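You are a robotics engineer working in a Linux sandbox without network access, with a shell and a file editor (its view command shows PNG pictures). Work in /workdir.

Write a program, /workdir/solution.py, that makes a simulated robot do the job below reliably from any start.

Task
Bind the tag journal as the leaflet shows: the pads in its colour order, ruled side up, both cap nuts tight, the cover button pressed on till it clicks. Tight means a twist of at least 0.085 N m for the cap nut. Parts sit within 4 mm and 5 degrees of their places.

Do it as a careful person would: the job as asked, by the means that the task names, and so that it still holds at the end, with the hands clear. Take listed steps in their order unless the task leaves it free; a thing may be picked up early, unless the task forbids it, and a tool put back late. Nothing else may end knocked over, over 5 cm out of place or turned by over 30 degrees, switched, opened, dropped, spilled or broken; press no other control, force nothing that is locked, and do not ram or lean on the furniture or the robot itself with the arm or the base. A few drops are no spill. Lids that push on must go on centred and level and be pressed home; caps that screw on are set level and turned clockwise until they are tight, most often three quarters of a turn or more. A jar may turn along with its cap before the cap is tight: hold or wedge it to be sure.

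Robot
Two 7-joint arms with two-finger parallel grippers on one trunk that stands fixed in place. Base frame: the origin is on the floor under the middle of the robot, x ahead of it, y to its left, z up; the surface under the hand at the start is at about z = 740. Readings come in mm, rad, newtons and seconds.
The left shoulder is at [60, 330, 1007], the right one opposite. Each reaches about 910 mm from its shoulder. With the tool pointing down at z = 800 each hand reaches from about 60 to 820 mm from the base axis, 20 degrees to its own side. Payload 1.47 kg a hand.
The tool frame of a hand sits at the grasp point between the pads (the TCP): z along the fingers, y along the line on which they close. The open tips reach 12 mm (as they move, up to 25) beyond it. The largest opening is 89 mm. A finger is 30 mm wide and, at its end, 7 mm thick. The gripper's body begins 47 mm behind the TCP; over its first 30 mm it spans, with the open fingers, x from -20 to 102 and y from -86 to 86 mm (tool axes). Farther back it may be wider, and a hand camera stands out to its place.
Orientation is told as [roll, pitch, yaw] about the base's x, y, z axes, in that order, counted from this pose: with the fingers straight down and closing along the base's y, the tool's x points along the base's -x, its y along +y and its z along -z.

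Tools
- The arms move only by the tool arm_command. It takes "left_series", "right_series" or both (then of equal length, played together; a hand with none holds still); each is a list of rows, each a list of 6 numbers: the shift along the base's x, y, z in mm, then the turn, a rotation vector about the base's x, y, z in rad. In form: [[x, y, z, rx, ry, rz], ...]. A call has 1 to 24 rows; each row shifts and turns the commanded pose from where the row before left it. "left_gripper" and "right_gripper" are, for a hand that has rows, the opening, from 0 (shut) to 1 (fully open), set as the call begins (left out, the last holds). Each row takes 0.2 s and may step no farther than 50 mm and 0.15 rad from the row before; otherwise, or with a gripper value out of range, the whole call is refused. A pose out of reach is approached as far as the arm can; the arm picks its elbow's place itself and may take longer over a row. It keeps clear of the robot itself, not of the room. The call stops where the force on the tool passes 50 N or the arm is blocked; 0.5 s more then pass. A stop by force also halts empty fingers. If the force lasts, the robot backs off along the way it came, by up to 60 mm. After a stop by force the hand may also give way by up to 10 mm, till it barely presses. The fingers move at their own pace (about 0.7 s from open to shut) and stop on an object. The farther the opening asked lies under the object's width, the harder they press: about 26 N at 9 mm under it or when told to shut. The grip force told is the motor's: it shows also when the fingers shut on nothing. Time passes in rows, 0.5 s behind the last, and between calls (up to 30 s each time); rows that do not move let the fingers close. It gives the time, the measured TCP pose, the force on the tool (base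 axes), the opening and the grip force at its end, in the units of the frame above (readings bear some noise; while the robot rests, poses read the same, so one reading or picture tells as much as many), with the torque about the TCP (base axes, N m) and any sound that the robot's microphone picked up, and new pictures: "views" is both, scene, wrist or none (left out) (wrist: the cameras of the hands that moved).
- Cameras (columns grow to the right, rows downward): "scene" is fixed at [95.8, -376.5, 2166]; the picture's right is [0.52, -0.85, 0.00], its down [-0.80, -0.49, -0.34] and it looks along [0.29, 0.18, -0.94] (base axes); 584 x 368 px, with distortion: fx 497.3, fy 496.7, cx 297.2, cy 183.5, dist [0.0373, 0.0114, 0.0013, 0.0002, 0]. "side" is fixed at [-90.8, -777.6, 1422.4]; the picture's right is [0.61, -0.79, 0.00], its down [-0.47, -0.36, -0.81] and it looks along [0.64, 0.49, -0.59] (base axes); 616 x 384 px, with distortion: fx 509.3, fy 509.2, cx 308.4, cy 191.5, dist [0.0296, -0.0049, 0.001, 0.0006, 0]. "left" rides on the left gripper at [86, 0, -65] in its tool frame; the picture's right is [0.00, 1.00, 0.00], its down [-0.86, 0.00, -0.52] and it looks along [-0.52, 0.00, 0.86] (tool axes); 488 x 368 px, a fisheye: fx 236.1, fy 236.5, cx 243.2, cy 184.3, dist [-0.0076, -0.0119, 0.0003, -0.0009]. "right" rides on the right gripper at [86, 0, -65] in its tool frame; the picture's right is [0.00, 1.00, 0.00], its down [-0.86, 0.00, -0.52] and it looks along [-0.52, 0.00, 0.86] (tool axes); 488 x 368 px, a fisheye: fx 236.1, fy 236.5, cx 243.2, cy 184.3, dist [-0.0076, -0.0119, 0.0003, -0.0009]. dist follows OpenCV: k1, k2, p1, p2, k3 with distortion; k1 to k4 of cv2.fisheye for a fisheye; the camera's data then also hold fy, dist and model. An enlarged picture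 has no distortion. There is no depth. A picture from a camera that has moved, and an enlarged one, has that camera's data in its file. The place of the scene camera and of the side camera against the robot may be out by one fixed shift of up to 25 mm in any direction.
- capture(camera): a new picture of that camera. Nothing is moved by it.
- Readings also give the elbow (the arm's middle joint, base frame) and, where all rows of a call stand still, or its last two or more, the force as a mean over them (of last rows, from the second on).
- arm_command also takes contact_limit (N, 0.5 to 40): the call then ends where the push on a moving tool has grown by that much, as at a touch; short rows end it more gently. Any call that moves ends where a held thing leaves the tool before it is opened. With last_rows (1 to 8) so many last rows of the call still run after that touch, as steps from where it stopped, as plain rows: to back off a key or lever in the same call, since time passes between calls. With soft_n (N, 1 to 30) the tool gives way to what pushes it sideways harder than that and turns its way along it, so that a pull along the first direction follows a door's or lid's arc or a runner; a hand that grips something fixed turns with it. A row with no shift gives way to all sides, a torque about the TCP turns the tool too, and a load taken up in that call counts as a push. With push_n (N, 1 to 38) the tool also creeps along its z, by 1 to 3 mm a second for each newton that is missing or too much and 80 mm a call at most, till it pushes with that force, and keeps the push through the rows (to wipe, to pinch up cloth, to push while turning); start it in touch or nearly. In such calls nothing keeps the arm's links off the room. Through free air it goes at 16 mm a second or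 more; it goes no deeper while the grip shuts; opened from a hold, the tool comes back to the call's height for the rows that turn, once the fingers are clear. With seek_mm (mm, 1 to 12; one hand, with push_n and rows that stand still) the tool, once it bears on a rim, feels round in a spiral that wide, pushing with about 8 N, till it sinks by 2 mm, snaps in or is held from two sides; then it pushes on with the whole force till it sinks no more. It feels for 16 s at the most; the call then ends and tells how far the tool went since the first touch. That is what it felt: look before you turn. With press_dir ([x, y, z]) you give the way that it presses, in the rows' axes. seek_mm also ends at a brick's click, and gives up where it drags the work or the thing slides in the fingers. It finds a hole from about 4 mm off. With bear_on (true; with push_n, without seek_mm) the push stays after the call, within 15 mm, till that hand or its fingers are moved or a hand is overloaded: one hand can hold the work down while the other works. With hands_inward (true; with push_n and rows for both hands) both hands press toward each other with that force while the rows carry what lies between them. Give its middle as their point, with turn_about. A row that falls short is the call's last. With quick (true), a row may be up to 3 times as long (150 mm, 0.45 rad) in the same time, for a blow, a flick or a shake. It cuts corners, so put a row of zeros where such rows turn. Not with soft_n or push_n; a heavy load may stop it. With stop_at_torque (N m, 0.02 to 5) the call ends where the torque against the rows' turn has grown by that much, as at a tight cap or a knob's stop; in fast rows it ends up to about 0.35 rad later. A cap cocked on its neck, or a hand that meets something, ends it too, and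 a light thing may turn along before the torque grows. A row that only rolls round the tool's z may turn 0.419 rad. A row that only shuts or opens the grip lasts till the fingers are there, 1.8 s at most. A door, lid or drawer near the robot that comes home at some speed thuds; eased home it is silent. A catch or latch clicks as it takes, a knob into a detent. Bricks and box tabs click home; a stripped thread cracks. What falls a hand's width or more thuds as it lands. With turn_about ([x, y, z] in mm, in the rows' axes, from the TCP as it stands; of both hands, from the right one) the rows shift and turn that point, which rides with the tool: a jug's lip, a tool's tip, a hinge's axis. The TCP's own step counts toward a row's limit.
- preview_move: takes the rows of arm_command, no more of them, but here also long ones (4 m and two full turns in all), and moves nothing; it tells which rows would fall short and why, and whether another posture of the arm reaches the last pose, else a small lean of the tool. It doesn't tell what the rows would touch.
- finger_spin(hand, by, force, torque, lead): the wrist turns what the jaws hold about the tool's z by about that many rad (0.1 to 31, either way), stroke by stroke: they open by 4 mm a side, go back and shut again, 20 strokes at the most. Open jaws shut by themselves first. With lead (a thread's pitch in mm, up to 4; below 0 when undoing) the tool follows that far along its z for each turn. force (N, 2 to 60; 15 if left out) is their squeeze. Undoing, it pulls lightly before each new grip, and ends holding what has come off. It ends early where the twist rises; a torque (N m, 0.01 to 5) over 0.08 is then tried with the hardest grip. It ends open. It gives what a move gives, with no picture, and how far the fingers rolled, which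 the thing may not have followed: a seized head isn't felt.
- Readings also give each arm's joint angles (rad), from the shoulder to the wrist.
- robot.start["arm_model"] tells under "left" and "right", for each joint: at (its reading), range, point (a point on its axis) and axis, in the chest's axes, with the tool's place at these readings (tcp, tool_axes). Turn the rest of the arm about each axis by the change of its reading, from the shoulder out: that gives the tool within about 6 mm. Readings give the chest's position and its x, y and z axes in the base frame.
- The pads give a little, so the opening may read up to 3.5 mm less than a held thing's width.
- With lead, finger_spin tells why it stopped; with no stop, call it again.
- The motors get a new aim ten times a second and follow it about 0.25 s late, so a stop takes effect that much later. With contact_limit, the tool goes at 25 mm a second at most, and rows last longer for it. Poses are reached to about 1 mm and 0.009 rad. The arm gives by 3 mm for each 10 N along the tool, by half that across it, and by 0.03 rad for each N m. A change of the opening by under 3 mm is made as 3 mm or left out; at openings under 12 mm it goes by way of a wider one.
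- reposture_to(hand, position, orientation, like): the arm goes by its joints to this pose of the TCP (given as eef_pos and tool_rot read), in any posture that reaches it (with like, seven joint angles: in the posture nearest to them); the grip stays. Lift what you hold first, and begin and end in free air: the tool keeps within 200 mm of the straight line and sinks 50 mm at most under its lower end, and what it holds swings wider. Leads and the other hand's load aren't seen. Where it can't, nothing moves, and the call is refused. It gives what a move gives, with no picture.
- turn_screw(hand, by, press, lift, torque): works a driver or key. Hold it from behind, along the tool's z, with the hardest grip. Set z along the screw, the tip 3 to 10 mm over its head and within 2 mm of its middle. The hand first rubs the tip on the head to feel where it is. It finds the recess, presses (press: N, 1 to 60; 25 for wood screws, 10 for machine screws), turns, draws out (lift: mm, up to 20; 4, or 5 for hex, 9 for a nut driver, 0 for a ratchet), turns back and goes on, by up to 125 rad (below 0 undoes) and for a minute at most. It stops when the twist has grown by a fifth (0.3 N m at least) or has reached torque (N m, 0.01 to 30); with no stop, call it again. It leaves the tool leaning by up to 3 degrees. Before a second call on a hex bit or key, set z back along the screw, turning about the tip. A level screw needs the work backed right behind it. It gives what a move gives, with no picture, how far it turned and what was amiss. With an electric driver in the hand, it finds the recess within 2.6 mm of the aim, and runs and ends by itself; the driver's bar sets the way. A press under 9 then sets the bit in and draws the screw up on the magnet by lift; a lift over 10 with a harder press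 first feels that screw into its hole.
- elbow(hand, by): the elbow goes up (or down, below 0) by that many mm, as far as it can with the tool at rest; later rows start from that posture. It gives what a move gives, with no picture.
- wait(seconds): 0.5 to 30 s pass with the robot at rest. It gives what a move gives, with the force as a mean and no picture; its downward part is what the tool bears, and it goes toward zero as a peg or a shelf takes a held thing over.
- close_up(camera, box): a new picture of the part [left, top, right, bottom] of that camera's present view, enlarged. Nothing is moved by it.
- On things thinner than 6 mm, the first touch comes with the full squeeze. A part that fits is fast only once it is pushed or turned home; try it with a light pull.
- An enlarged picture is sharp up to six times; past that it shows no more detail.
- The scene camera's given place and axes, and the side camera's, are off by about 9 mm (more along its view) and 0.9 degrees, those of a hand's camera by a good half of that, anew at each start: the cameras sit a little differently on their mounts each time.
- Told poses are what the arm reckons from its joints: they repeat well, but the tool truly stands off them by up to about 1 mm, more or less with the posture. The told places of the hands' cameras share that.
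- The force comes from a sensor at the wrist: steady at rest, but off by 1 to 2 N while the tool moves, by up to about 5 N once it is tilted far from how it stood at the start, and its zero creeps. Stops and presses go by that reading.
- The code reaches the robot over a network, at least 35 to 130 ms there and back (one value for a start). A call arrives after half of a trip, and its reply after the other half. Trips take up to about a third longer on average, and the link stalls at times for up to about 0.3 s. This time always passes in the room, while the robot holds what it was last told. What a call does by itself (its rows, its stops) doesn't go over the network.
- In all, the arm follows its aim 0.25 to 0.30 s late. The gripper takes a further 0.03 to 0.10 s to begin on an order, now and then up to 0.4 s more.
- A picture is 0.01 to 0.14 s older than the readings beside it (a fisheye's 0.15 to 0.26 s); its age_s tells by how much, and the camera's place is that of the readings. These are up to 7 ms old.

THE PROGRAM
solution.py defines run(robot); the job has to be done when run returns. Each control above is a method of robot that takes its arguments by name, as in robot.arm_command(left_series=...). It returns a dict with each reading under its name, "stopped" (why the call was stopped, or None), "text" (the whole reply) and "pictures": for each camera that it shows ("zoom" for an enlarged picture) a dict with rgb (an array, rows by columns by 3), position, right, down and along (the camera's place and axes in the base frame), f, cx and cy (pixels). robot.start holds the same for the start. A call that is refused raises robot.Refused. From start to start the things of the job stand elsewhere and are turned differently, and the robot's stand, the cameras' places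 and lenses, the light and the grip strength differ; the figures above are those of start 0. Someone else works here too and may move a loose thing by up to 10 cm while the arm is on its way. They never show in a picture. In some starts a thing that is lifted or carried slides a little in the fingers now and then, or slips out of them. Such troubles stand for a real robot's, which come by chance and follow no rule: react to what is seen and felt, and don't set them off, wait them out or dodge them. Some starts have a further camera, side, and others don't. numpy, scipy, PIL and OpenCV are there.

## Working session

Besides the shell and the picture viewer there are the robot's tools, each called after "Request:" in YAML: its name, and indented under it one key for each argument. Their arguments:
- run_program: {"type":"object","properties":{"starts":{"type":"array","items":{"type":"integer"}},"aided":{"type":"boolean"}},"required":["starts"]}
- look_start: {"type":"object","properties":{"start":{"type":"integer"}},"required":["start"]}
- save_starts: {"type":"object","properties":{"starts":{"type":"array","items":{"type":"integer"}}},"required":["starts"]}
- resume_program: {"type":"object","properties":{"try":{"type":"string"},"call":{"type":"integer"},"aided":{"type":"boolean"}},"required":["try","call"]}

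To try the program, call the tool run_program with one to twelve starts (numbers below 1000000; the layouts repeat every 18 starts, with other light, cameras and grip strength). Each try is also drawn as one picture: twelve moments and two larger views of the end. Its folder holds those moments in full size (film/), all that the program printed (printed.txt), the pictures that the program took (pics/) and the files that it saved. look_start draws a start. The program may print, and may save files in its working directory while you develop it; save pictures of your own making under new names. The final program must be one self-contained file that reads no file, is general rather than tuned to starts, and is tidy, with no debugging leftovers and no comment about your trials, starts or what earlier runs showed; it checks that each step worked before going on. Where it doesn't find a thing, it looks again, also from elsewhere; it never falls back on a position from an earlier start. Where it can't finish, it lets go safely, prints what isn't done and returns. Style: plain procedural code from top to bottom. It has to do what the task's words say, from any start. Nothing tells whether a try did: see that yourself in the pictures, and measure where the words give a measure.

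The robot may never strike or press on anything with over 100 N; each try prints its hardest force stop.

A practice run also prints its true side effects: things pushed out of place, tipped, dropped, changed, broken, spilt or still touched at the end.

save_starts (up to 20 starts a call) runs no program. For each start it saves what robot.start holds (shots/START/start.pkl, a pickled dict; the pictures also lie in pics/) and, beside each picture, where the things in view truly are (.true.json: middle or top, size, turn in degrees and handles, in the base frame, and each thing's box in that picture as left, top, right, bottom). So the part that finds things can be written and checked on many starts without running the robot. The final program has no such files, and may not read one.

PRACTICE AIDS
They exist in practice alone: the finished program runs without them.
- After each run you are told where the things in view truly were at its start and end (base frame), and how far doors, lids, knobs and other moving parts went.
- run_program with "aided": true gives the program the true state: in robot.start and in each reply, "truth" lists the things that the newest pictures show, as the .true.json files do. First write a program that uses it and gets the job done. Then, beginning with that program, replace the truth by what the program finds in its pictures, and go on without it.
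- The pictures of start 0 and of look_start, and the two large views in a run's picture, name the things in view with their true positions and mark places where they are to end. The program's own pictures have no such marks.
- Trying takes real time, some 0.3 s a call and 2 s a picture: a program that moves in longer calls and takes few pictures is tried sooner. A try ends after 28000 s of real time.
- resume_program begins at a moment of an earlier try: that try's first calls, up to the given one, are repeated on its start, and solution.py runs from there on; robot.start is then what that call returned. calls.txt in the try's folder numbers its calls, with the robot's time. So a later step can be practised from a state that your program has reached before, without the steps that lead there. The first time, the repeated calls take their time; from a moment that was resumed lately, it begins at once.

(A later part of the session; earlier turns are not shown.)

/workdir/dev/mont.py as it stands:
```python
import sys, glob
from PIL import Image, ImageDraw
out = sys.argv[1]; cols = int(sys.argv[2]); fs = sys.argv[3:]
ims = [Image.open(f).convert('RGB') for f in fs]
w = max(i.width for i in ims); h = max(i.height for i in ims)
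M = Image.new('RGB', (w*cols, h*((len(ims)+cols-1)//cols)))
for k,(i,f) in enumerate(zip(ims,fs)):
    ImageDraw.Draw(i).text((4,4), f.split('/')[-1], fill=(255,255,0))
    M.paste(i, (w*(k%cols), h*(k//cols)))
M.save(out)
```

```bash
cd /workdir; cat runs/004_start0/printed.txt | cut -c1-900
```

```text
right want [ 450. -200. 1000.] got [449.7, -199.6, 1000.7] [-0.003, 0.0, -1.604] F [0.2, -0.1, 0.0] w 88.8 0.0 t 3.0
right want [ 565. -150.  860.] got [565.4, -150.5, 859.1] [0.002, 0.002, -3.136] F [-0.1, -0.1, 0.1] w 88.8 0.1 t 6.0
[0.0, 0.0, 0.0, 0.0, 0.0, 0.0] 1 {} [564.9, -150.0, 859.0] [0.002, 0.0, -3.136] 88.8 [-0.1, 0.1, -0.4] 6.8 [0.733, 0.372, -0.426, 1.922, 0.19, 0.888, 0.208]
[0.0, 0.0, 0.0, 0.0, 0.0, 0.0] 1 {} [564.9, -150.0, 859.0] [0.002, 0.0, -3.136] 88.8 [-0.1, 0.1, 0.0] 7.7 [0.733, 0.372, -0.426, 1.922, 0.19, 0.888, 0.208]
[0.0, 0.0, 0.0, 0.0, 0.0, 0.0] 1 {} [564.9, -150.0, 859.0] [0.002, 0.0, -3.136] 88.8 [0.2, 0.2, -0.1] 8.6 [0.733, 0.372, -0.426, 1.922, 0.19, 0.888, 0.208]
[0.0, 0.0, 0.0, 0.0, 0.0, 0.0] 5 {} [564.9, -150.0, 859.0] [0.002, 0.0, -3.136] 88.8 [0.0, 0.2, -0.1] 10.2 [0.733, 0.372, -0.426, 1.922, 0.19, 0.888, 0.208]
[0.3, 0, 0, 0, 0, 0] 1 {} [564.9, -150.0, 859.0] [0.002, 0.0, -3.136] 88.8 [0.0, 0.0, -0.1] 11.1 [0.733, 0.372, -0.426, 1.922, 0.19, 0.888, 0.208]
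[0.3, 0, 0, 0, 0, 0] 1 {} [566.2, -150.3, 858.8] [0.002, 0.0, -3.136] 88.8 [0.0, -0.2, -0.4] 11.9 [0.73, 0.375, -0.424, 1.916, 0.192, 0.89, 0.204]
[0.3, 0, 0, 0, 0, 0] 1 {} [566.2, -150.3, 858.9] [0.002, 0.0, -3.136] 88.8 [0.2, -0.4, -0.4] 12.7 [0.73, 0.375, -0.424, 1.916, 0.192, 0.89, 0.204]
[0.3, 0, 0, 0, 0, 0] 1 {} [566.2, -150.3, 858.9] [0.002, 0.0, -3.136] 88.8 [-0.2, 0.0, -0.2] 13.6 [0.73, 0.375, -0.424, 1.916, 0.192, 0.89, 0.204]
[0.3, 0, 0, 0, 0, 0] 1 {} [566.2, -150.3, 858.9] [0.002, 0.0, -3.136] 88.8 [0.0, -0.1, -0.3] 14.5 [0.73, 0.375, -0.424, 1.916, 0.192, 0.89, 0.204]
[0.3, 0, 0, 0, 0, 0] 1 {} [567.0, -149.7, 858.9] [0.002, 0.0, -3.136] 88.8 [0.1, 0.0, -0.2] 15.3 [0.73, 0.379, -0.424, 1.913, 0.194, 0.892, 0.204]
[0, 0.3, 0, 0, 0, 0] 1 {} [567.1, -149.7, 859.0] [0.002, 0.0, -3.136] 88.8 [0.0, 0.0, -0.3] 16.2 [0.73, 0.377, -0.424, 1.913, 0.194, 0.892, 0.204]
[0, 0.3, 0, 0, 0, 0] 1 {} [567.1, -149.7, 859.0] [0.002, 0.0, -3.136] 88.8 [-0.1, 0.1, -0.1] 17.0 [0.73, 0.377, -0.424, 1.913, 0.194, 0.892, 0.204]
[0, 0.3, 0, 0, 0, 0] 1 {} [567.1, -149.7, 859.0] [0.002, 0.0, -3.136] 88.8 [0.0, 0.1, -0.1] 17.9 [0.73, 0.377, -0.424, 1.913, 0.194, 0.892, 0.204]
[0, 0.3, 0, 0, 0, 0] 1 {} [566.5, -149.0, 859.1] [0.002, 0.0, -3.136] 88.8 [0.1, -0.2, 0.0] 18.7 [0.731, 0.377, -0.424, 1.913, 0.192, 0.892, 0.208]
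[0, 0.3, 0, 0, 0, 0] 1 {} [566.5, -149.0, 859.2] [0.002, 0.0, -3.136] 88.8 [-0.1, 0.0, -0.2] 19.6 [0.731, 0.377, -0.424, 1.913, 0.192, 0.892, 0.208]
[0, 0.3, 0, 0, 0, 0] 1 {} [567.4, -148.3, 858.8] [0.002, 0.0, -3.136] 88.8 [0.2, 0.0, -0.1] 20.4 [0.73, 0.38, -0.422, 1.909, 0.194, 0.894, 0.208]
[-0.3, -0.3, 0, 0, 0, 0] 1 {} [566.5, -148.8, 859.0] [0.002, 0.0, -3.136] 88.8 [0.1, -0.1, 0.0] 21.3 [0.73, 0.377, -0.424, 1.913, 0.192, 0.892, 0.208]
[-0.3, -0.3, 0, 0, 0, 0] 1 {} [566.4, -148.8, 859.0] [0.002, 0.0, -3.136] 88.8 [0.0, 0.0, 0.0] 22.1 [0.73, 0.377, -0.424, 1.913, 0.192, 0.892, 0.208]
[-0.3, -0.3, 0, 0, 0, 0] 1 {} [566.4, -148.8, 859.0] [0.002, 0.0, -3.136] 88.8 [0.0, 0.1, -0.1] 23.0 [0.73, 0.377, -0.424, 1.913, 0.192, 0.892, 0.208]
[-0.3, -0.3, 0, 0, 0, 0] 1 {} [565.8, -149.5, 859.1] [0.002, 0.0, -3.136] 88.8 [-0.1, 0.0, 0.0] 23.9 [0.731, 0.374, -0.424, 1.918, 0.192, 0.89, 0.208]
[0, 0, 0, 0, 0, 0.003] 1 {} [565.8, -149.4, 859.0] [0.002, 0.0, -3.136] 88.8 [-0.1, 0.2, 0.1] 24.7 [0.731, 0.374, -0.424, 1.918, 0.192, 0.89, 0.208]
[0, 0, 0, 0, 0, 0.003] 1 {} [565.8, -149.4, 859.0] [0.002, 0.0, -3.136] 88.8 [0.1, 0.0, 0.2] 25.6 [0.731, 0.374, -0.424, 1.918, 0.192, 0.89, 0.208]
[0, 0, 0, 0, 0, 0.003] 1 {} [565.7, -149.4, 859.0] [0.001, 0.0, -3.128] 88.8 [0.1, 0.0, 0.0] 26.4 [0.73, 0.374, -0.422, 1.918, 0.19, 0.89, 0.199]
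[0, 0, 0, 0, 0, 0.003] 1 {} [565.7, -149.4, 859.0] [0.001, 0.0, -3.128] 88.8 [0.1, -0.1, 0.0] 27.2 [0.73, 0.374, -0.422, 1.918, 0.19, 0.89, 0.199]
[0, 0, 0, 0, 0.003, 0] 1 {} [565.7, -149.4, 859.0] [0.001, 0.0, -3.128] 88.8 [-0.1, -0.2, 0.1] 28.1 [0.73, 0.374, -0.422, 1.918, 0.19, 0.89, 0.199]
[0, 0, 0, 0, 0.003, 0] 1 {} [565.7, -149.4, 859.0] [0.001, 0.0, -3.128] 88.8 [-0.1, -0.1, 0.0] 28.9 [0.73, 0.374, -0.422, 1.918, 0.19, 0.89, 0.199]
[0, 0, 0, 0, 0.003, 0] 1 {} [565.8, -149.4, 858.9] [-0.002, -0.012, -3.128] 88.8 [-0.1, -0.1, -0.2] 29.8 [0.723, 0.38, -0.419, 1.906, 0.199, 0.906, 0.192]
[0, 0, 0, 0, 0.003, 0] 1 {} [565.9, -149.4, 859.0] [0.0, -0.012, -3.128] 88.8 [-0.2, 0.2, -0.1] 30.6 [0.723, 0.38, -0.419, 1.904, 0.199, 0.908, 0.192]
[0, 0, 20, 0, 0, 0] 1 {} [565.8, -150.3, 878.8] [0.0, -0.012, -3.128] 88.8 [0.2, 0.1, -0.1] 31.5 [0.726, 0.349, -0.426, 1.885, 0.178, 0.955, 0.204]
[0, 0, -20, 0, 0, 0] 1 {} [566.0, -150.3, 858.9] [0.0, -0.012, -3.129] 88.8 [0.1, 0.2, 0.1] 32.3 [0.716, 0.38, -0.414, 1.904, 0.195, 0.908, 0.194]
[0, 0, 20, 0, 0, 0] 1 {} [565.4, -150.0, 879.1] [0.0, -0.012, -3.127] 88.8 [0.0, -0.1, -0.1] 33.2 [0.721, 0.347, -0.419, 1.887, 0.176, 0.955, 0.206]
[0, 0, -20, 0, 0, 0] 1 {} [566.2, -150.0, 859.2] [0.0, -0.012, -3.129] 88.8 [-0.1, 0.3, 0.0] 34.0 [0.71, 0.38, -0.407, 1.902, 0.192, 0.908, 0.195]
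[0, 0, 20, 0, 0, 0] 1 {} [565.7, -149.8, 879.8] [-0.002, -0.01, -3.128] 88.8 [-0.1, 0.2, 0.1] 35.0 [0.716, 0.346, -0.414, 1.887, 0.173, 0.955, 0.209]
[0, 0, -20, 0, 0, 0] 1 {} [566.3, -150.1, 859.7] [0.0, -0.01, -3.129] 88.8 [-0.1, 0.1, 0.0] 35.9 [0.705, 0.377, -0.403, 1.904, 0.188, 0.908, 0.197]
[0, 0, 5, 0, 0, 0] 1 {} [566.2, -149.6, 864.2] [0.0, -0.012, -3.128] 88.8 [-0.1, 0.2, 0.0] 36.8 [0.707, 0.372, -0.403, 1.899, 0.185, 0.918, 0.201]
[0, 0, -5, 0, 0, 0] 1 {} [566.1, -150.0, 859.5] [0.0, -0.01, -3.128] 88.8 [0.0, 0.0, 0.1] 37.6 [0.705, 0.377, -0.401, 1.904, 0.188, 0.906, 0.197]
[0, 0, 5, 0, 0, 0] 1 {} [565.9, -149.8, 864.4] [0.0, -0.01, -3.128] 88.8 [0.1, 0.2, 0.0] 38.5 [0.707, 0.368, -0.401, 1.901, 0.183, 0.918, 0.201]
[0, 0, -5, 0, 0, 0] 1 {} [566.3, -149.8, 859.4] [0.0, -0.012, -3.128] 88.8 [0.3, 0.1, 0.4] 39.3 [0.703, 0.377, -0.4, 1.904, 0.188, 0.908, 0.199]
[0, 0, 5, 0, 0, 0] 1 {} [566.1, -150.0, 864.6] [0.0, -0.012, -3.128] 88.8 [0.2, 0.3, 0.2] 40.3 [0.705, 0.368, -0.401, 1.901, 0.183, 0.918, 0.201]
[0, 0, -5, 0, 0, 0] 1 {} [566.2, -149.7, 858.6] [0.0, -0.012, -3.128] 88.8 [0.0, 0.0, -0.2] 41.1 [0.702, 0.379, -0.398, 1.904, 0.188, 0.906, 0.199]
[0, 0, -2, 0, 0, 0] 1 {} [565.9, -150.1, 856.8] [0.0, -0.012, -3.128] 88.8 [-0.1, 0.2, -0.1] 42.0 [0.702, 0.38, -0.396, 1.906, 0.188, 0.901, 0.197]
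[0, 0, -2, 0, 0, 0] 1 {} [565.9, -149.9, 854.8] [0.0, -0.012, -3.128] 88.8 [0.1, 0.2, 0.2] 42.8 [0.7, 0.384, -0.394, 1.909, 0.19, 0.897, 0.197]
[0, 0, -2, 0, 0, 0] 1 {} [565.7, -150.1, 852.9] [0.0, -0.012, -3.128] 88.8 [-0.1, 0.3, 0.2] 43.6 [0.7, 0.387, -0.394, 1.911, 0.192, 0.892, 0.195]
[0, 0, -2, 0, 0, 0] 1 {} [565.9, -149.9, 850.7] [0.0, -0.012, -3.128] 88.8 [0.0, -0.1, 0.2] 44.5 [0.698, 0.389, -0.393, 1.913, 0.194, 0.887, 0.194]
[0, 30, 10, 0, 0, 0] 3 {} [566.1, -60.1, 881.4] [0.002, -0.012, -3.129] 88.8 [0.4, -0.1, -0.5] 45.8 [0.778, 0.456, -0.34, 1.71, 0.18, 1.016, 0.36]
[0, -30, -10, 0, 0, 0] 3 {} [565.3, -149.7, 851.4] [-0.002, -0.012, -3.128] 88.8 [-0.1, 0.2, 0.2] 47.0 [0.71, 0.389, -0.405, 1.913, 0.202, 0.887, 0.187]
[0, 30, 10, 0, 0, 0] 3 {} [566.3, -59.9, 881.5] [0.002, -0.012, -3.129] 88.8 [0.4, 0.1, -0.1] 48.3 [0.789, 0.459, -0.354, 1.709, 0.185, 1.018, 0.356]
[0, -30, -10, 0, 0, 0] 3 {} [565.6, -148.6, 851.0] [-0.002, -0.012, -3.128] 88.8 [0.2, 0.3, -0.2] 49.5 [0.688, 0.387, -0.379, 1.913, 0.19, 0.885, 0.197]
[0.0, 0.0, 0.0, 0.0, 0.0, 0.0] 1 {'right_gripper': 0.8} [565.5, -149.9, 851.2] [-0.001, -0.012, -3.129] 70.8 [0.1, 0.1, 0.1] 50.6 [0.688, 0.387, -0.38, 1.913, 0.188, 0.885, 0.199]
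[0.0, 0.0, 0.0, 0.0, 0.0, 0.0] 1 {'right_gripper': 0.7} [565.5, -149.9, 851.2] [-0.001, -0.012, -3.129] 62.0 [0.0, 0.1, 0.1] 51.8 [0.688, 0.387, -0.38, 1.913, 0.188, 0.885, 0.199]
[0.0, 0.0, 0.0, 0.0, 0.0, 0.0] 1 {'right_gripper': 0.6} [565.5, -149.9, 851.2] [-0.001, -0.012, -3.129] 52.8 [0.2, 0.0, -0.1] 52.9 [0.688, 0.387, -0.38, 1.913, 0.188, 0.885, 0.199]
[0.0, 0.0, 0.0, 0.0, 0.0, 0.0] 1 {'right_gripper': 0.4} [565.5, -149.9, 851.2] [-0.001, -0.012, -3.129] 36.0 [0.1, 0.1, 0.1] 54.1 [0.688, 0.387, -0.38, 1.913, 0.188, 0.885, 0.199]
[0.0, 0.0, 0.0, 0.0, 0.0, 0.0] 1 {'right_gripper': 0.25} [565.5, -149.9, 851.2] [-0.001, -0.012, -3.129] 22.0 [0.1, -0.1, 0.1] 55.3 [0.688, 0.387, -0.38, 1.913, 0.188, 0.885, 0.199]
[0.0, 0.0, 0.0, 0.0, 0.0, 0.0] 1 {'right_gripper': 0.15} [565.5, -149.9, 851.2] [-0.001, -0.012, -3.129] 12.8 [0.1, 0.0, 0.1] 56.5 [0.688, 0.387, -0.38, 1.913, 0.188, 0.885, 0.199]
[0.0, 0.0, 0.0, 0.0, 0.0, 0.0] 1 {'right_gripper': 0.0} [565.5, -150.0, 851.2] [-0.001, -0.012, -3.129] 0.0 [0.1, 0.0, 0.0] 57.7 [0.688, 0.387, -0.38, 1.913, 0.188, 0.885, 0.199]
{'stopped': None, 'text': 'right hand would fall short: row 1 (row 1: the arm is stretched; short by 232.0 mm and 0.0 rad; no clear posture reaches the last pose from here)', 'right hand would fall short': 'row 1 (row 1: the arm is stretched; short by 232.0 mm and 0.0 rad; no clear posture reaches the last pose from here)', 'pictures': {}}
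```

```bash
cd /workdir; cat > dev/base.py <<'EOF'
import numpy as np, cv2, pickle
from scipy.spatial.transform import Rotation
from scipy.optimize import least_squares
DOWN = np.diag([1.0, -1.0, -1.0])
S = {}; AIM = {}
CAM = np.array([86.0, 0, -65.0])
def note(r):
    for k, v in r.items():
        if k not in ("pictures",):
            S[k] = v
    return r
def frame(a):
    return Rotation.from_euler("ZYX", [a[0], -a[1], a[2]]).as_matrix() @ DOWN
def wrap(a): return (a + np.pi) % (2*np.pi) - np.pi
def told(hand, near=None):
    R = Rotation.from_euler("xyz", S[hand + "_tool_rot"]).as_matrix() @ np.diag([-1.0, 1, -1])
    h, t, r = Rotation.from_matrix(R @ DOWN).as_euler("ZYX")
    p = np.array(S[hand + "_eef_pos"], float)
    sh = 330 if hand == "left" else -330
    near = np.arctan2(p[1] - sh, p[0] - 60) + (1 if hand == "left" else -1) * S[hand + "_joint angles"][6]
    return np.r_[p, near + wrap(h - near), -t, r]
def sync(hand): AIM[hand] = told(hand)
def init(robot):
    global R_
    R_ = robot
    note(robot.start); sync("left"); sync("right")
def rows_to(a, b, step=40.0):
    n = int(max(1, np.ceil(np.linalg.norm(b[:3] - a[:3]) / step), np.ceil(np.abs(b[3:] - a[3:]).sum() / 0.14)))
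    ps = [a + (b - a) * k / n for k in range(n + 1)]
    return [[float(x) for x in np.r_[q[:3] - p[:3], Rotation.from_matrix(frame(q[3:]) @ frame(p[3:]).T).as_rotvec()]] for p, q in zip(ps, ps[1:])]
def go(hand, *goals, grip=None, step=40.0, still=1, quiet=False, **kw):
    rows = []
    for g in goals:
        g = np.array(g, float)
        rows += rows_to(AIM[hand], g, step); AIM[hand] = g
    rows += [[0.0] * 6] * still
    while rows:
        a = {hand + "_series": rows[:24]}
        if grip is not None:
            a[hand + "_gripper"] = float(min(1, grip / 88.8))
        r = note(R_.arm_command(**a, **kw))
        rows = rows[24:]
        if r["stopped"]:
            print("STOPPED", r["stopped"]); break
    if not quiet: print(hand, "at", np.round(told(hand), 3), "err", np.round(told(hand) - AIM[hand], 3), "F", S[hand + "_wrist_force"], "w", S[hand + "_width"], S[hand + "_grip_force"], "t", S["time_s"])
    if r["stopped"]: sync(hand)
    return r
def project(pic, P):
    d = np.asarray(P, float) - pic["position"]
    x, y, z = d @ pic["right"], d @ pic["down"], d @ pic["along"]
    if pic.get("model") == "fisheye":
        r = np.hypot(x, y) + 1e-9; th = np.arctan2(r, z); k = pic["dist"]
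        s = th * (1 + k[0]*th**2 + k[1]*th**4 + k[2]*th**6 + k[3]*th**8) / r
        x, y = x * s, y * s
    else:
        x, y = x / z, y / z
    return np.stack([pic["cx"] + pic["f"] * x, pic["cy"] + pic.get("fy", pic["f"]) * y], -1)
def view_pose(P, dist, heading, tilt, off=0.0, side=0.0):
    R = frame([heading, tilt, 0])
    a = np.radians(31) - off
    d = R @ np.array([-np.sin(a) * np.cos(side), np.sin(side), np.cos(a) * np.cos(side)])
    return np.r_[np.array(P) - dist * d - R @ CAM, heading, tilt, 0]
def zoom(hand, pic, P, half):
    u, v = project(pic, P)
    u = min(max(u, half), 488 - half); v = min(max(v, half), 368 - half)
    return R_.close_up(camera=hand, box=[int(u - half), int(v - half), int(u + half), int(v + half)])["pictures"]["zoom"]
def snap(hand): return R_.capture(camera=hand)["pictures"][hand]
def tip(w): return 12 + np.sqrt(55**2 - (35.465 - (88.8 - w) / 2)**2) - 42.04
EOF
cat > dev/e3.py <<'EOF'
def run(robot):
    init(robot)
    np.set_printoptions(suppress=True, linewidth=200)
    H = "right"
    go(H, [500, -300, 1000, 0, 0, 0])
    data = []
    P = np.array([467 + 62, -392 - 2, 760.0])
    for d, h, t, off, side in [(130, 0, 0, 0.3, 0), (110, 0, 0.5, 0, 0), (200, 0, 0.5, 0, 0), (130, 1.2, 0.2, 0.2, 0), (130, 2.4, 0.2, 0.2, 0), (130, -1.2, 0.2, 0.2, 0), (130, -2.4, 0.2, 0.2, 0), (160, 0, 0.5, -0.4, 0), (150, 0, 0.1, 0, 0.4), (150, 0, 0.1, 0, -0.4), (110, 0, 0.8, 0.4, 0)]:
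        go(H, view_pose(P, d, h, t, off, side))
        p = snap(H); z = zoom(H, p, P, int(236 * 38 / d))
        data.append(("pad", told(H), p, z))
    go(H, [500, -300, 900, 0, 0, 0])
    P = np.array([627, -150, 815.0])
    for d, h, t, off, side in [(130, 0, 0, 0.3, 0), (110, 0, 0.5, 0, 0), (100, 0, 0.0, 0.3, 0), (130, 1.2, 0.2, 0.2, 0), (130, -1.2, 0.2, 0.2, 0), (160, 0, 0.0, -0.3, 0), (150, 1.57, 0.0, -0.3, 0)]:
        go(H, view_pose(P, d, h, t, off, side))
        p = snap(H); z = zoom(H, p, P, int(236 * 38 / d))
        data.append(("post", told(H), p, z))
    pickle.dump(data, open("cal.pkl", "wb"))
    rng = np.random.default_rng(0)
    base = np.array([565, -150, 860, 0, 0, 0.0])
    go(H, base)
    for mode in ("plain", "kick"):
        E = []
        for i in range(20):
            g = base + np.r_[rng.uniform(-3, 3, 3), rng.uniform(-0.01, 0.01, 3)]
            if mode == "plain": go(H, g, quiet=True)
            else: go(H, g + [0, 0, 2, 0.02, 0, 0], g, quiet=True)
            E.append(told(H) - g)
        E = np.array(E); print(mode, "mean", E.mean(0).round(4), "std", E.std(0).round(4), "max", np.abs(E - E.mean(0)).max(0).round(4))
    for w in (88.8, 68, 56, 20):
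        go(H, [380, -150, 860, 0, 0, 0], grip=w)
        go(H, [380, -150, 740 + tip(w) + 6, 0, 0, 0])
        r = go(H, [380, -150, 740 + tip(w) - 5, 0, 0, 0], step=2, contact_limit=3, still=0)
        print("tip", w, S["right_width"], tip(w), told(H)[2] - 740)
        go(H, AIM[H], still=2)
        go(H, AIM[H] + [0, 0, 10, 0, 0, 0])
    print(r["text"])
EOF
cat dev/base.py dev/e3.py > solution.py
```

```text
(no output)
```

Request:
run_program:
  starts: [0]
  aided: true

```text
start 0: the program ran to its end; ended at 142 s after 118 calls; force stops 1, the hardest at 68 N; side effects: none; picture: runs/005_start0/film.png
truly, at the start (base frame, mm): paper pad middle [437.0, 167.0, 757.0], turned -89.0 degrees; paper pad middle [467.0, -392.0, 757.0], turned -92.0 degrees; paper pad middle [449.0, -9.0, 757.0], turned -86.0 degrees; paper pad middle [434.0, 255.0, 757.0], turned -89.0 degrees; paper pad middle [460.0, -567.0, 757.0], turned -92.0 degrees; paper pad middle [472.0, -304.0, 757.0], turned -91.0 degrees; paper pad middle [441.0, 79.0, 757.0], turned -89.0 degrees; cover board middle [463.0, -480.0, 758.0], turned -92.0 degrees; binding strip middle [753.0, 178.0, 756.0], turned -126.0 degrees; cap nut middle [676.0, -216.0, 747.0], turned -22.0 degrees; cap nut middle [710.0, -657.0, 747.0], turned 145.0 degrees; cover button middle [747.0, -202.0, 746.0], turned -111.0 degrees; paper rest middle [438.0, 123.0, 747.0], turned -88.0 degrees; back board middle [565.0, -150.0, 783.0], turned -90.0 degrees; fittings board middle [732.0, 149.0, 747.0], turned -126.0 degrees; paper rest middle [462.0, -435.0, 747.0], turned -92.0 degrees
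truly, at the end (base frame, mm): paper pad middle [437.0, 167.0, 757.0], turned -89.0 degrees; paper pad middle [445.0, -381.0, 757.0], turned -95.0 degrees; paper pad middle [449.0, -9.0, 757.0], turned -86.0 degrees; paper pad middle [434.0, 255.0, 757.0], turned -89.0 degrees; paper pad middle [460.0, -567.0, 757.0], turned -92.0 degrees; paper pad middle [472.0, -304.0, 757.0], turned -91.0 degrees; paper pad middle [441.0, 79.0, 757.0], turned -89.0 degrees; cover board middle [440.0, -442.0, 758.0], turned -97.0 degrees; binding strip middle [753.0, 178.0, 756.0], turned -126.0 degrees; cap nut middle [676.0, -216.0, 747.0], turned -22.0 degrees; cap nut middle [710.0, -657.0, 747.0], turned 145.0 degrees; cover button middle [747.0, -202.0, 746.0], turned -111.0 degrees; back board middle [565.0, -150.0, 783.0], turned -90.0 degrees; paper rest middle [438.0, 123.0, 747.0], turned -88.0 degrees; paper rest middle [462.0, -435.0, 747.0], turned -92.0 degrees; fittings board middle [732.0, 149.0, 747.0], turned -126.0 degrees
s much as was asked; the commanded pose now lies on the row's line, as far along as the tool got
right at [ 380.    -150.1    762.      -0.006    0.002   -0.002] err [ 0.    -0.1    5.45  -0.006  0.002 -0.002] F [0.2, 0.0, 0.7] w 56.0 0.0 t 133.3
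tip 56 56.0 21.549977466558367 22.0
right at [ 379.9   -150.1    762.      -0.005    0.002    0.   ] err [-0.1    0.     0.     0.001 -0.     0.002] F [0.5, 0.1, 0.7] w 56.0 0.1 t 134.5
right at [ 379.2   -150.2    771.8     -0.005   -0.      -0.002] err [-0.8   -0.1   -0.2    0.001 -0.002  0.   ] F [0.1, 0.1, 0.1] w 56.0 0.1 t 135.6
right at [ 379.6   -149.9    859.7      0.004   -0.002    0.004] err [-0.4    0.1   -0.3    0.004 -0.002  0.004] F [0.0, -0.1, -0.2] w 20.0 0.0 t 137.0
right at [ 379.6   -150.2    770.5      0.002   -0.003    0.004] err [-0.4   -0.2   -0.45   0.002 -0.003  0.004] F [0.2, 0.2, -0.1] w 20.0 0.0 t 138.5
STOPPED stopped in row 5 (right hand): the force on the tool changed by as much as was asked; the commanded pose now lies on the row's line, as far along as the tool got
right at [ 379.3   -149.6    765.3      0.004   -0.003    0.004] err [-0.7    0.4    5.35   0.004 -0.003  0.004] F [0.1, 0.2, 0.4] w 20.0 0.1 t 140.1
tip 20 20.0 24.94968789691392 25.299999999999955
right at [ 379.4   -149.6    765.3      0.004   -0.003    0.004] err [ 0.1  0.   0.  -0.   0.   0. ] F [0.1, -0.1, 0.1] w 20.0 0.0 t 141.3
right at [ 379.4   -149.8    775.       0.004   -0.003    0.004] err [ 0.1 -0.2 -0.3 -0.   0.   0. ] F [-0.2, 0.2, 0.1] w 20.0 0.0 t 142.3
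time_s: 140.1
left_eef_pos: [424.1, 185.7, 1032.2]
left_tool_rot: [0.0, 0.002, 0.0]
left_wrist_force: [0.0, -0.3, 0.4]
left_wrist_torque: [0.04, 0.0, -0.01]
left_width: 88.8
left_grip_force: 0.1
left_joint angles: [0.679, -0.304, -0.264, 2.152, -0.08, 1.286, -2.691]
left_elbow: [38.1, 364.9, 1302.0]
right_eef_pos: [379.3, -149.6, 765.3]
right_tool_rot: [-0.004, -0.003, -3.138]
right_wrist_force: [0.1, 0.2, 0.4]
right_wrist_torque: [-0.01, 0.04, 0.01]
right_width: 20.0
right_grip_force: 0.1
right_joint angles: [-1.407, -0.272, 1.998, 2.599, 0.553, 0.492, 0.105]
right_elbow: [90.9, -223.9, 1283.1]
right joints allow a turn about the tool's z of: [3.316, -3.491]
chest position: [-0.1, 0.1, 1007.1]
chest axes: [[1.0, 0.0, 0.0], [0.0, 1.0, 0.0], [0.0, 0.0, 1.0]]
stops so far: 1, the hardest at 68 N
stopped in row 5 (right hand): the force on the tool changed by as much as was asked; the commanded pose now lies on the row's line, as far along as the tool got
```

```bash
cd /workdir; ls runs/005_start0; head -22 runs/005_start0/printed.txt | cut -c1-200; grep -E "^(plain|kick|tip)" runs/005_start0/printed.txt
```

```text
cal.pkl
calls.txt
film
film.png
pics
printed.txt
solution.py
right at [ 498.7   -299.    1001.1     -0.002   -0.      -0.005] err [-1.3    1.     1.1   -0.002 -0.    -0.005] F [0.1, 0.2, 0.1] w 88.8 0.0 t 5.4
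right at [ 473.    -394.1    821.8     -0.001   -0.      -0.005] err [-1.034 -0.1    0.559 -0.001 -0.    -0.005] F [0.0, 0.2, -0.1] w 88.8 0.1 t 7.5
right at [ 488.7   -393.5    772.5     -0.001    0.499   -0.002] err [-0.505  0.5    0.866 -0.001 -0.001 -0.002] F [0.7, -0.5, 0.5] w 88.8 0.2 t 10.2
right at [ 492.2   -393.     862.3     -0.       0.499   -0.002] err [-0.699  1.     0.742 -0.    -0.001 -0.002] F [0.9, -0.7, 0.1] w 88.8 0.1 t 12.4
right at [ 508.6   -443.1    809.1      1.201    0.196   -0.002] err [-1.16   0.388  1.181  0.001 -0.004 -0.002] F [0.5, 0.2, 0.4] w 88.8 0.1 t 15.7
right at [ 567.3   -429.     808.6      2.4      0.201    0.   ] err [-0.853  0.865  0.681 -0.     0.001  0.   ] F [0.0, 0.2, -0.1] w 88.8 0.1 t 18.6
right at [ 509.4   -343.5    808.8     -1.205    0.199   -0.002] err [-0.36   1.012  0.881 -0.005 -0.001 -0.002] F [0.1, -0.2, 0.0] w 88.8 0.0 t 25.6
right at [ 568.3   -357.3    809.      -2.4      0.199   -0.002] err [ 0.147  0.835  1.081  0.    -0.001 -0.002] F [-0.2, 0.2, -0.2] w 88.8 0.0 t 28.5
right at [ 552.6   -393.3    806.6      0.002    0.497    0.002] err [-0.393  0.7    0.185  0.002 -0.003  0.002] F [1.0, -0.3, 0.5] w 88.8 0.0 t 33.7
right at [ 508.1   -335.1    811.9     -0.002    0.099    0.002] err [-0.798  0.487  0.223 -0.002 -0.001  0.002] F [0.2, -0.2, 0.0] w 88.8 0.1 t 35.4
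right at [ 508.2   -451.5    811.9     -0.002    0.099    0.002] err [-0.698  0.913  0.223 -0.002 -0.001  0.002] F [-0.1, 0.0, 0.3] w 88.8 0.1 t 37.9
STOPPED stopped in row 6 (right hand): the force on the tool passed its limit at 68 N (the readings are from after the stop); the commanded pose is now the measured one
right at [ 471.5   -401.1    775.1     -0.007    0.791    0.012] err [23.14  -7.1   35.109 -0.007 -0.009  0.012] F [1.4, -0.3, 1.6] w 90.8 0.5 t 40.1
right at [ 499.9   -300.4    899.1      0.002   -0.003   -0.006] err [-0.1   -0.4   -0.9    0.002 -0.003 -0.006] F [0.1, 0.0, 0.2] w 88.8 0.1 t 43.8
right at [ 571.8   -151.1    874.6      0.002   -0.003   -0.004] err [-0.234 -1.1   -1.641  0.002 -0.003 -0.004] F [0.1, 0.0, 0.2] w 88.8 0.1 t 45.8
right at [ 587.6   -150.6    825.9      0.004    0.489   -0.005] err [ 0.395 -0.6   -0.734  0.004 -0.011 -0.005] F [0.9, -0.2, 0.7] w 88.8 0.0 t 47.9
right at [ 564.7   -150.6    846.3     -0.      -0.007   -0.007] err [-0.172 -0.6   -0.809 -0.    -0.007 -0.007] F [0.1, 0.0, 0.2] w 88.8 0.0 t 49.8
right at [ 607.7   -199.8    862.2      1.206    0.194   -0.003] err [-0.06  -0.312 -0.719  0.006 -0.006 -0.003] F [0.2, 0.0, 0.2] w 88.8 0.1 t 53.7
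right at [ 607.4   -101.6    861.7     -1.199    0.192   -0.002] err [-0.36  -1.088 -1.219  0.001 -0.008 -0.002] F [0.1, 0.0, -0.1] w 88.8 0.1 t 58.4
right at [ 659.5   -150.3    855.6      0.008   -0.003   -0.002] err [-0.755 -0.3   -1.069  0.008 -0.003 -0.002] F [0.2, 0.1, 0.2] w 88.8 0.1 t 61.5
right at [ 625.8   -124.     848.3      1.578   -0.004   -0.002] err [-1.221  0.198 -1.702  0.008 -0.004 -0.002] F [0.2, 0.1, 0.2] w 88.8 0.0 t 65.0
right at [ 563.5   -151.2    858.2      0.004   -0.004    0.002] err [-1.5   -1.2   -1.8    0.004 -0.004  0.002] F [0.2, 0.0, 0.0] w 88.8 0.1 t 68.5
plain mean [-1.6568 -0.7161 -2.1281  0.0039 -0.0056 -0.0033] std [0.2598 0.2206 0.3123 0.0024 0.0029 0.0021] max [0.591  0.4887 0.526  0.0054 0.006  0.0045]
kick mean [-1.4465 -0.566  -2.1426  0.0035 -0.0059 -0.0032] std [0.2602 0.2751 0.2685 0.0022 0.0021 0.0018] max [0.5769 0.5955 0.6049 0.0058 0.0056 0.0037]
tip 88.8 88.8 11.998479694203972 12.299999999999955
tip 68 68.0 18.916570294496736 19.299999999999955
tip 56 56.0 21.549977466558367 22.0
tip 20 20.0 24.94968789691392 25.299999999999955
```

```bash
cd /workdir; cat > dev/a1.py <<'EOF'
import sys; sys.path.insert(0,'dev')
from base import *
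from PIL import Image
data = pickle.load(open('runs/005_start0/cal.pkl','rb'))
ims = [cv2.resize(z['rgb'], (326,326), interpolation=cv2.INTER_AREA) for k,t,p,z in data]
M = np.vstack([np.hstack(ims[i:i+6]) for i in range(0,18,6)])
Image.fromarray(np.clip(M.astype(float)*1.5,0,255).astype(np.uint8)).save('tmp/m.png')
for k,t,p,z in data[:3]: print(z['rgb'].shape, z['f'], z['cx'], z['cy'], p['position'], z['position'])
EOF
python3 dev/a1.py; python3 dev/mont.py tmp/m2.png 4 $(ls runs/004_start0/pics/*right.png | sed -n 2,8p)
```

```text
(488, 488, 3) 711.7 248.4 500.7 [ 559.7 -393.6  885.5] [ 559.7 -393.4  885.6]
(488, 488, 3) 651.6 241.1 248.3 [ 533.7 -393.3  869.4] [ 533.7 -393.3  869.3]
(488, 488, 3) 1277.3 239.1 251.0 [ 537.3 -392.9  959.6] [ 537.3 -392.8  959.6]
```

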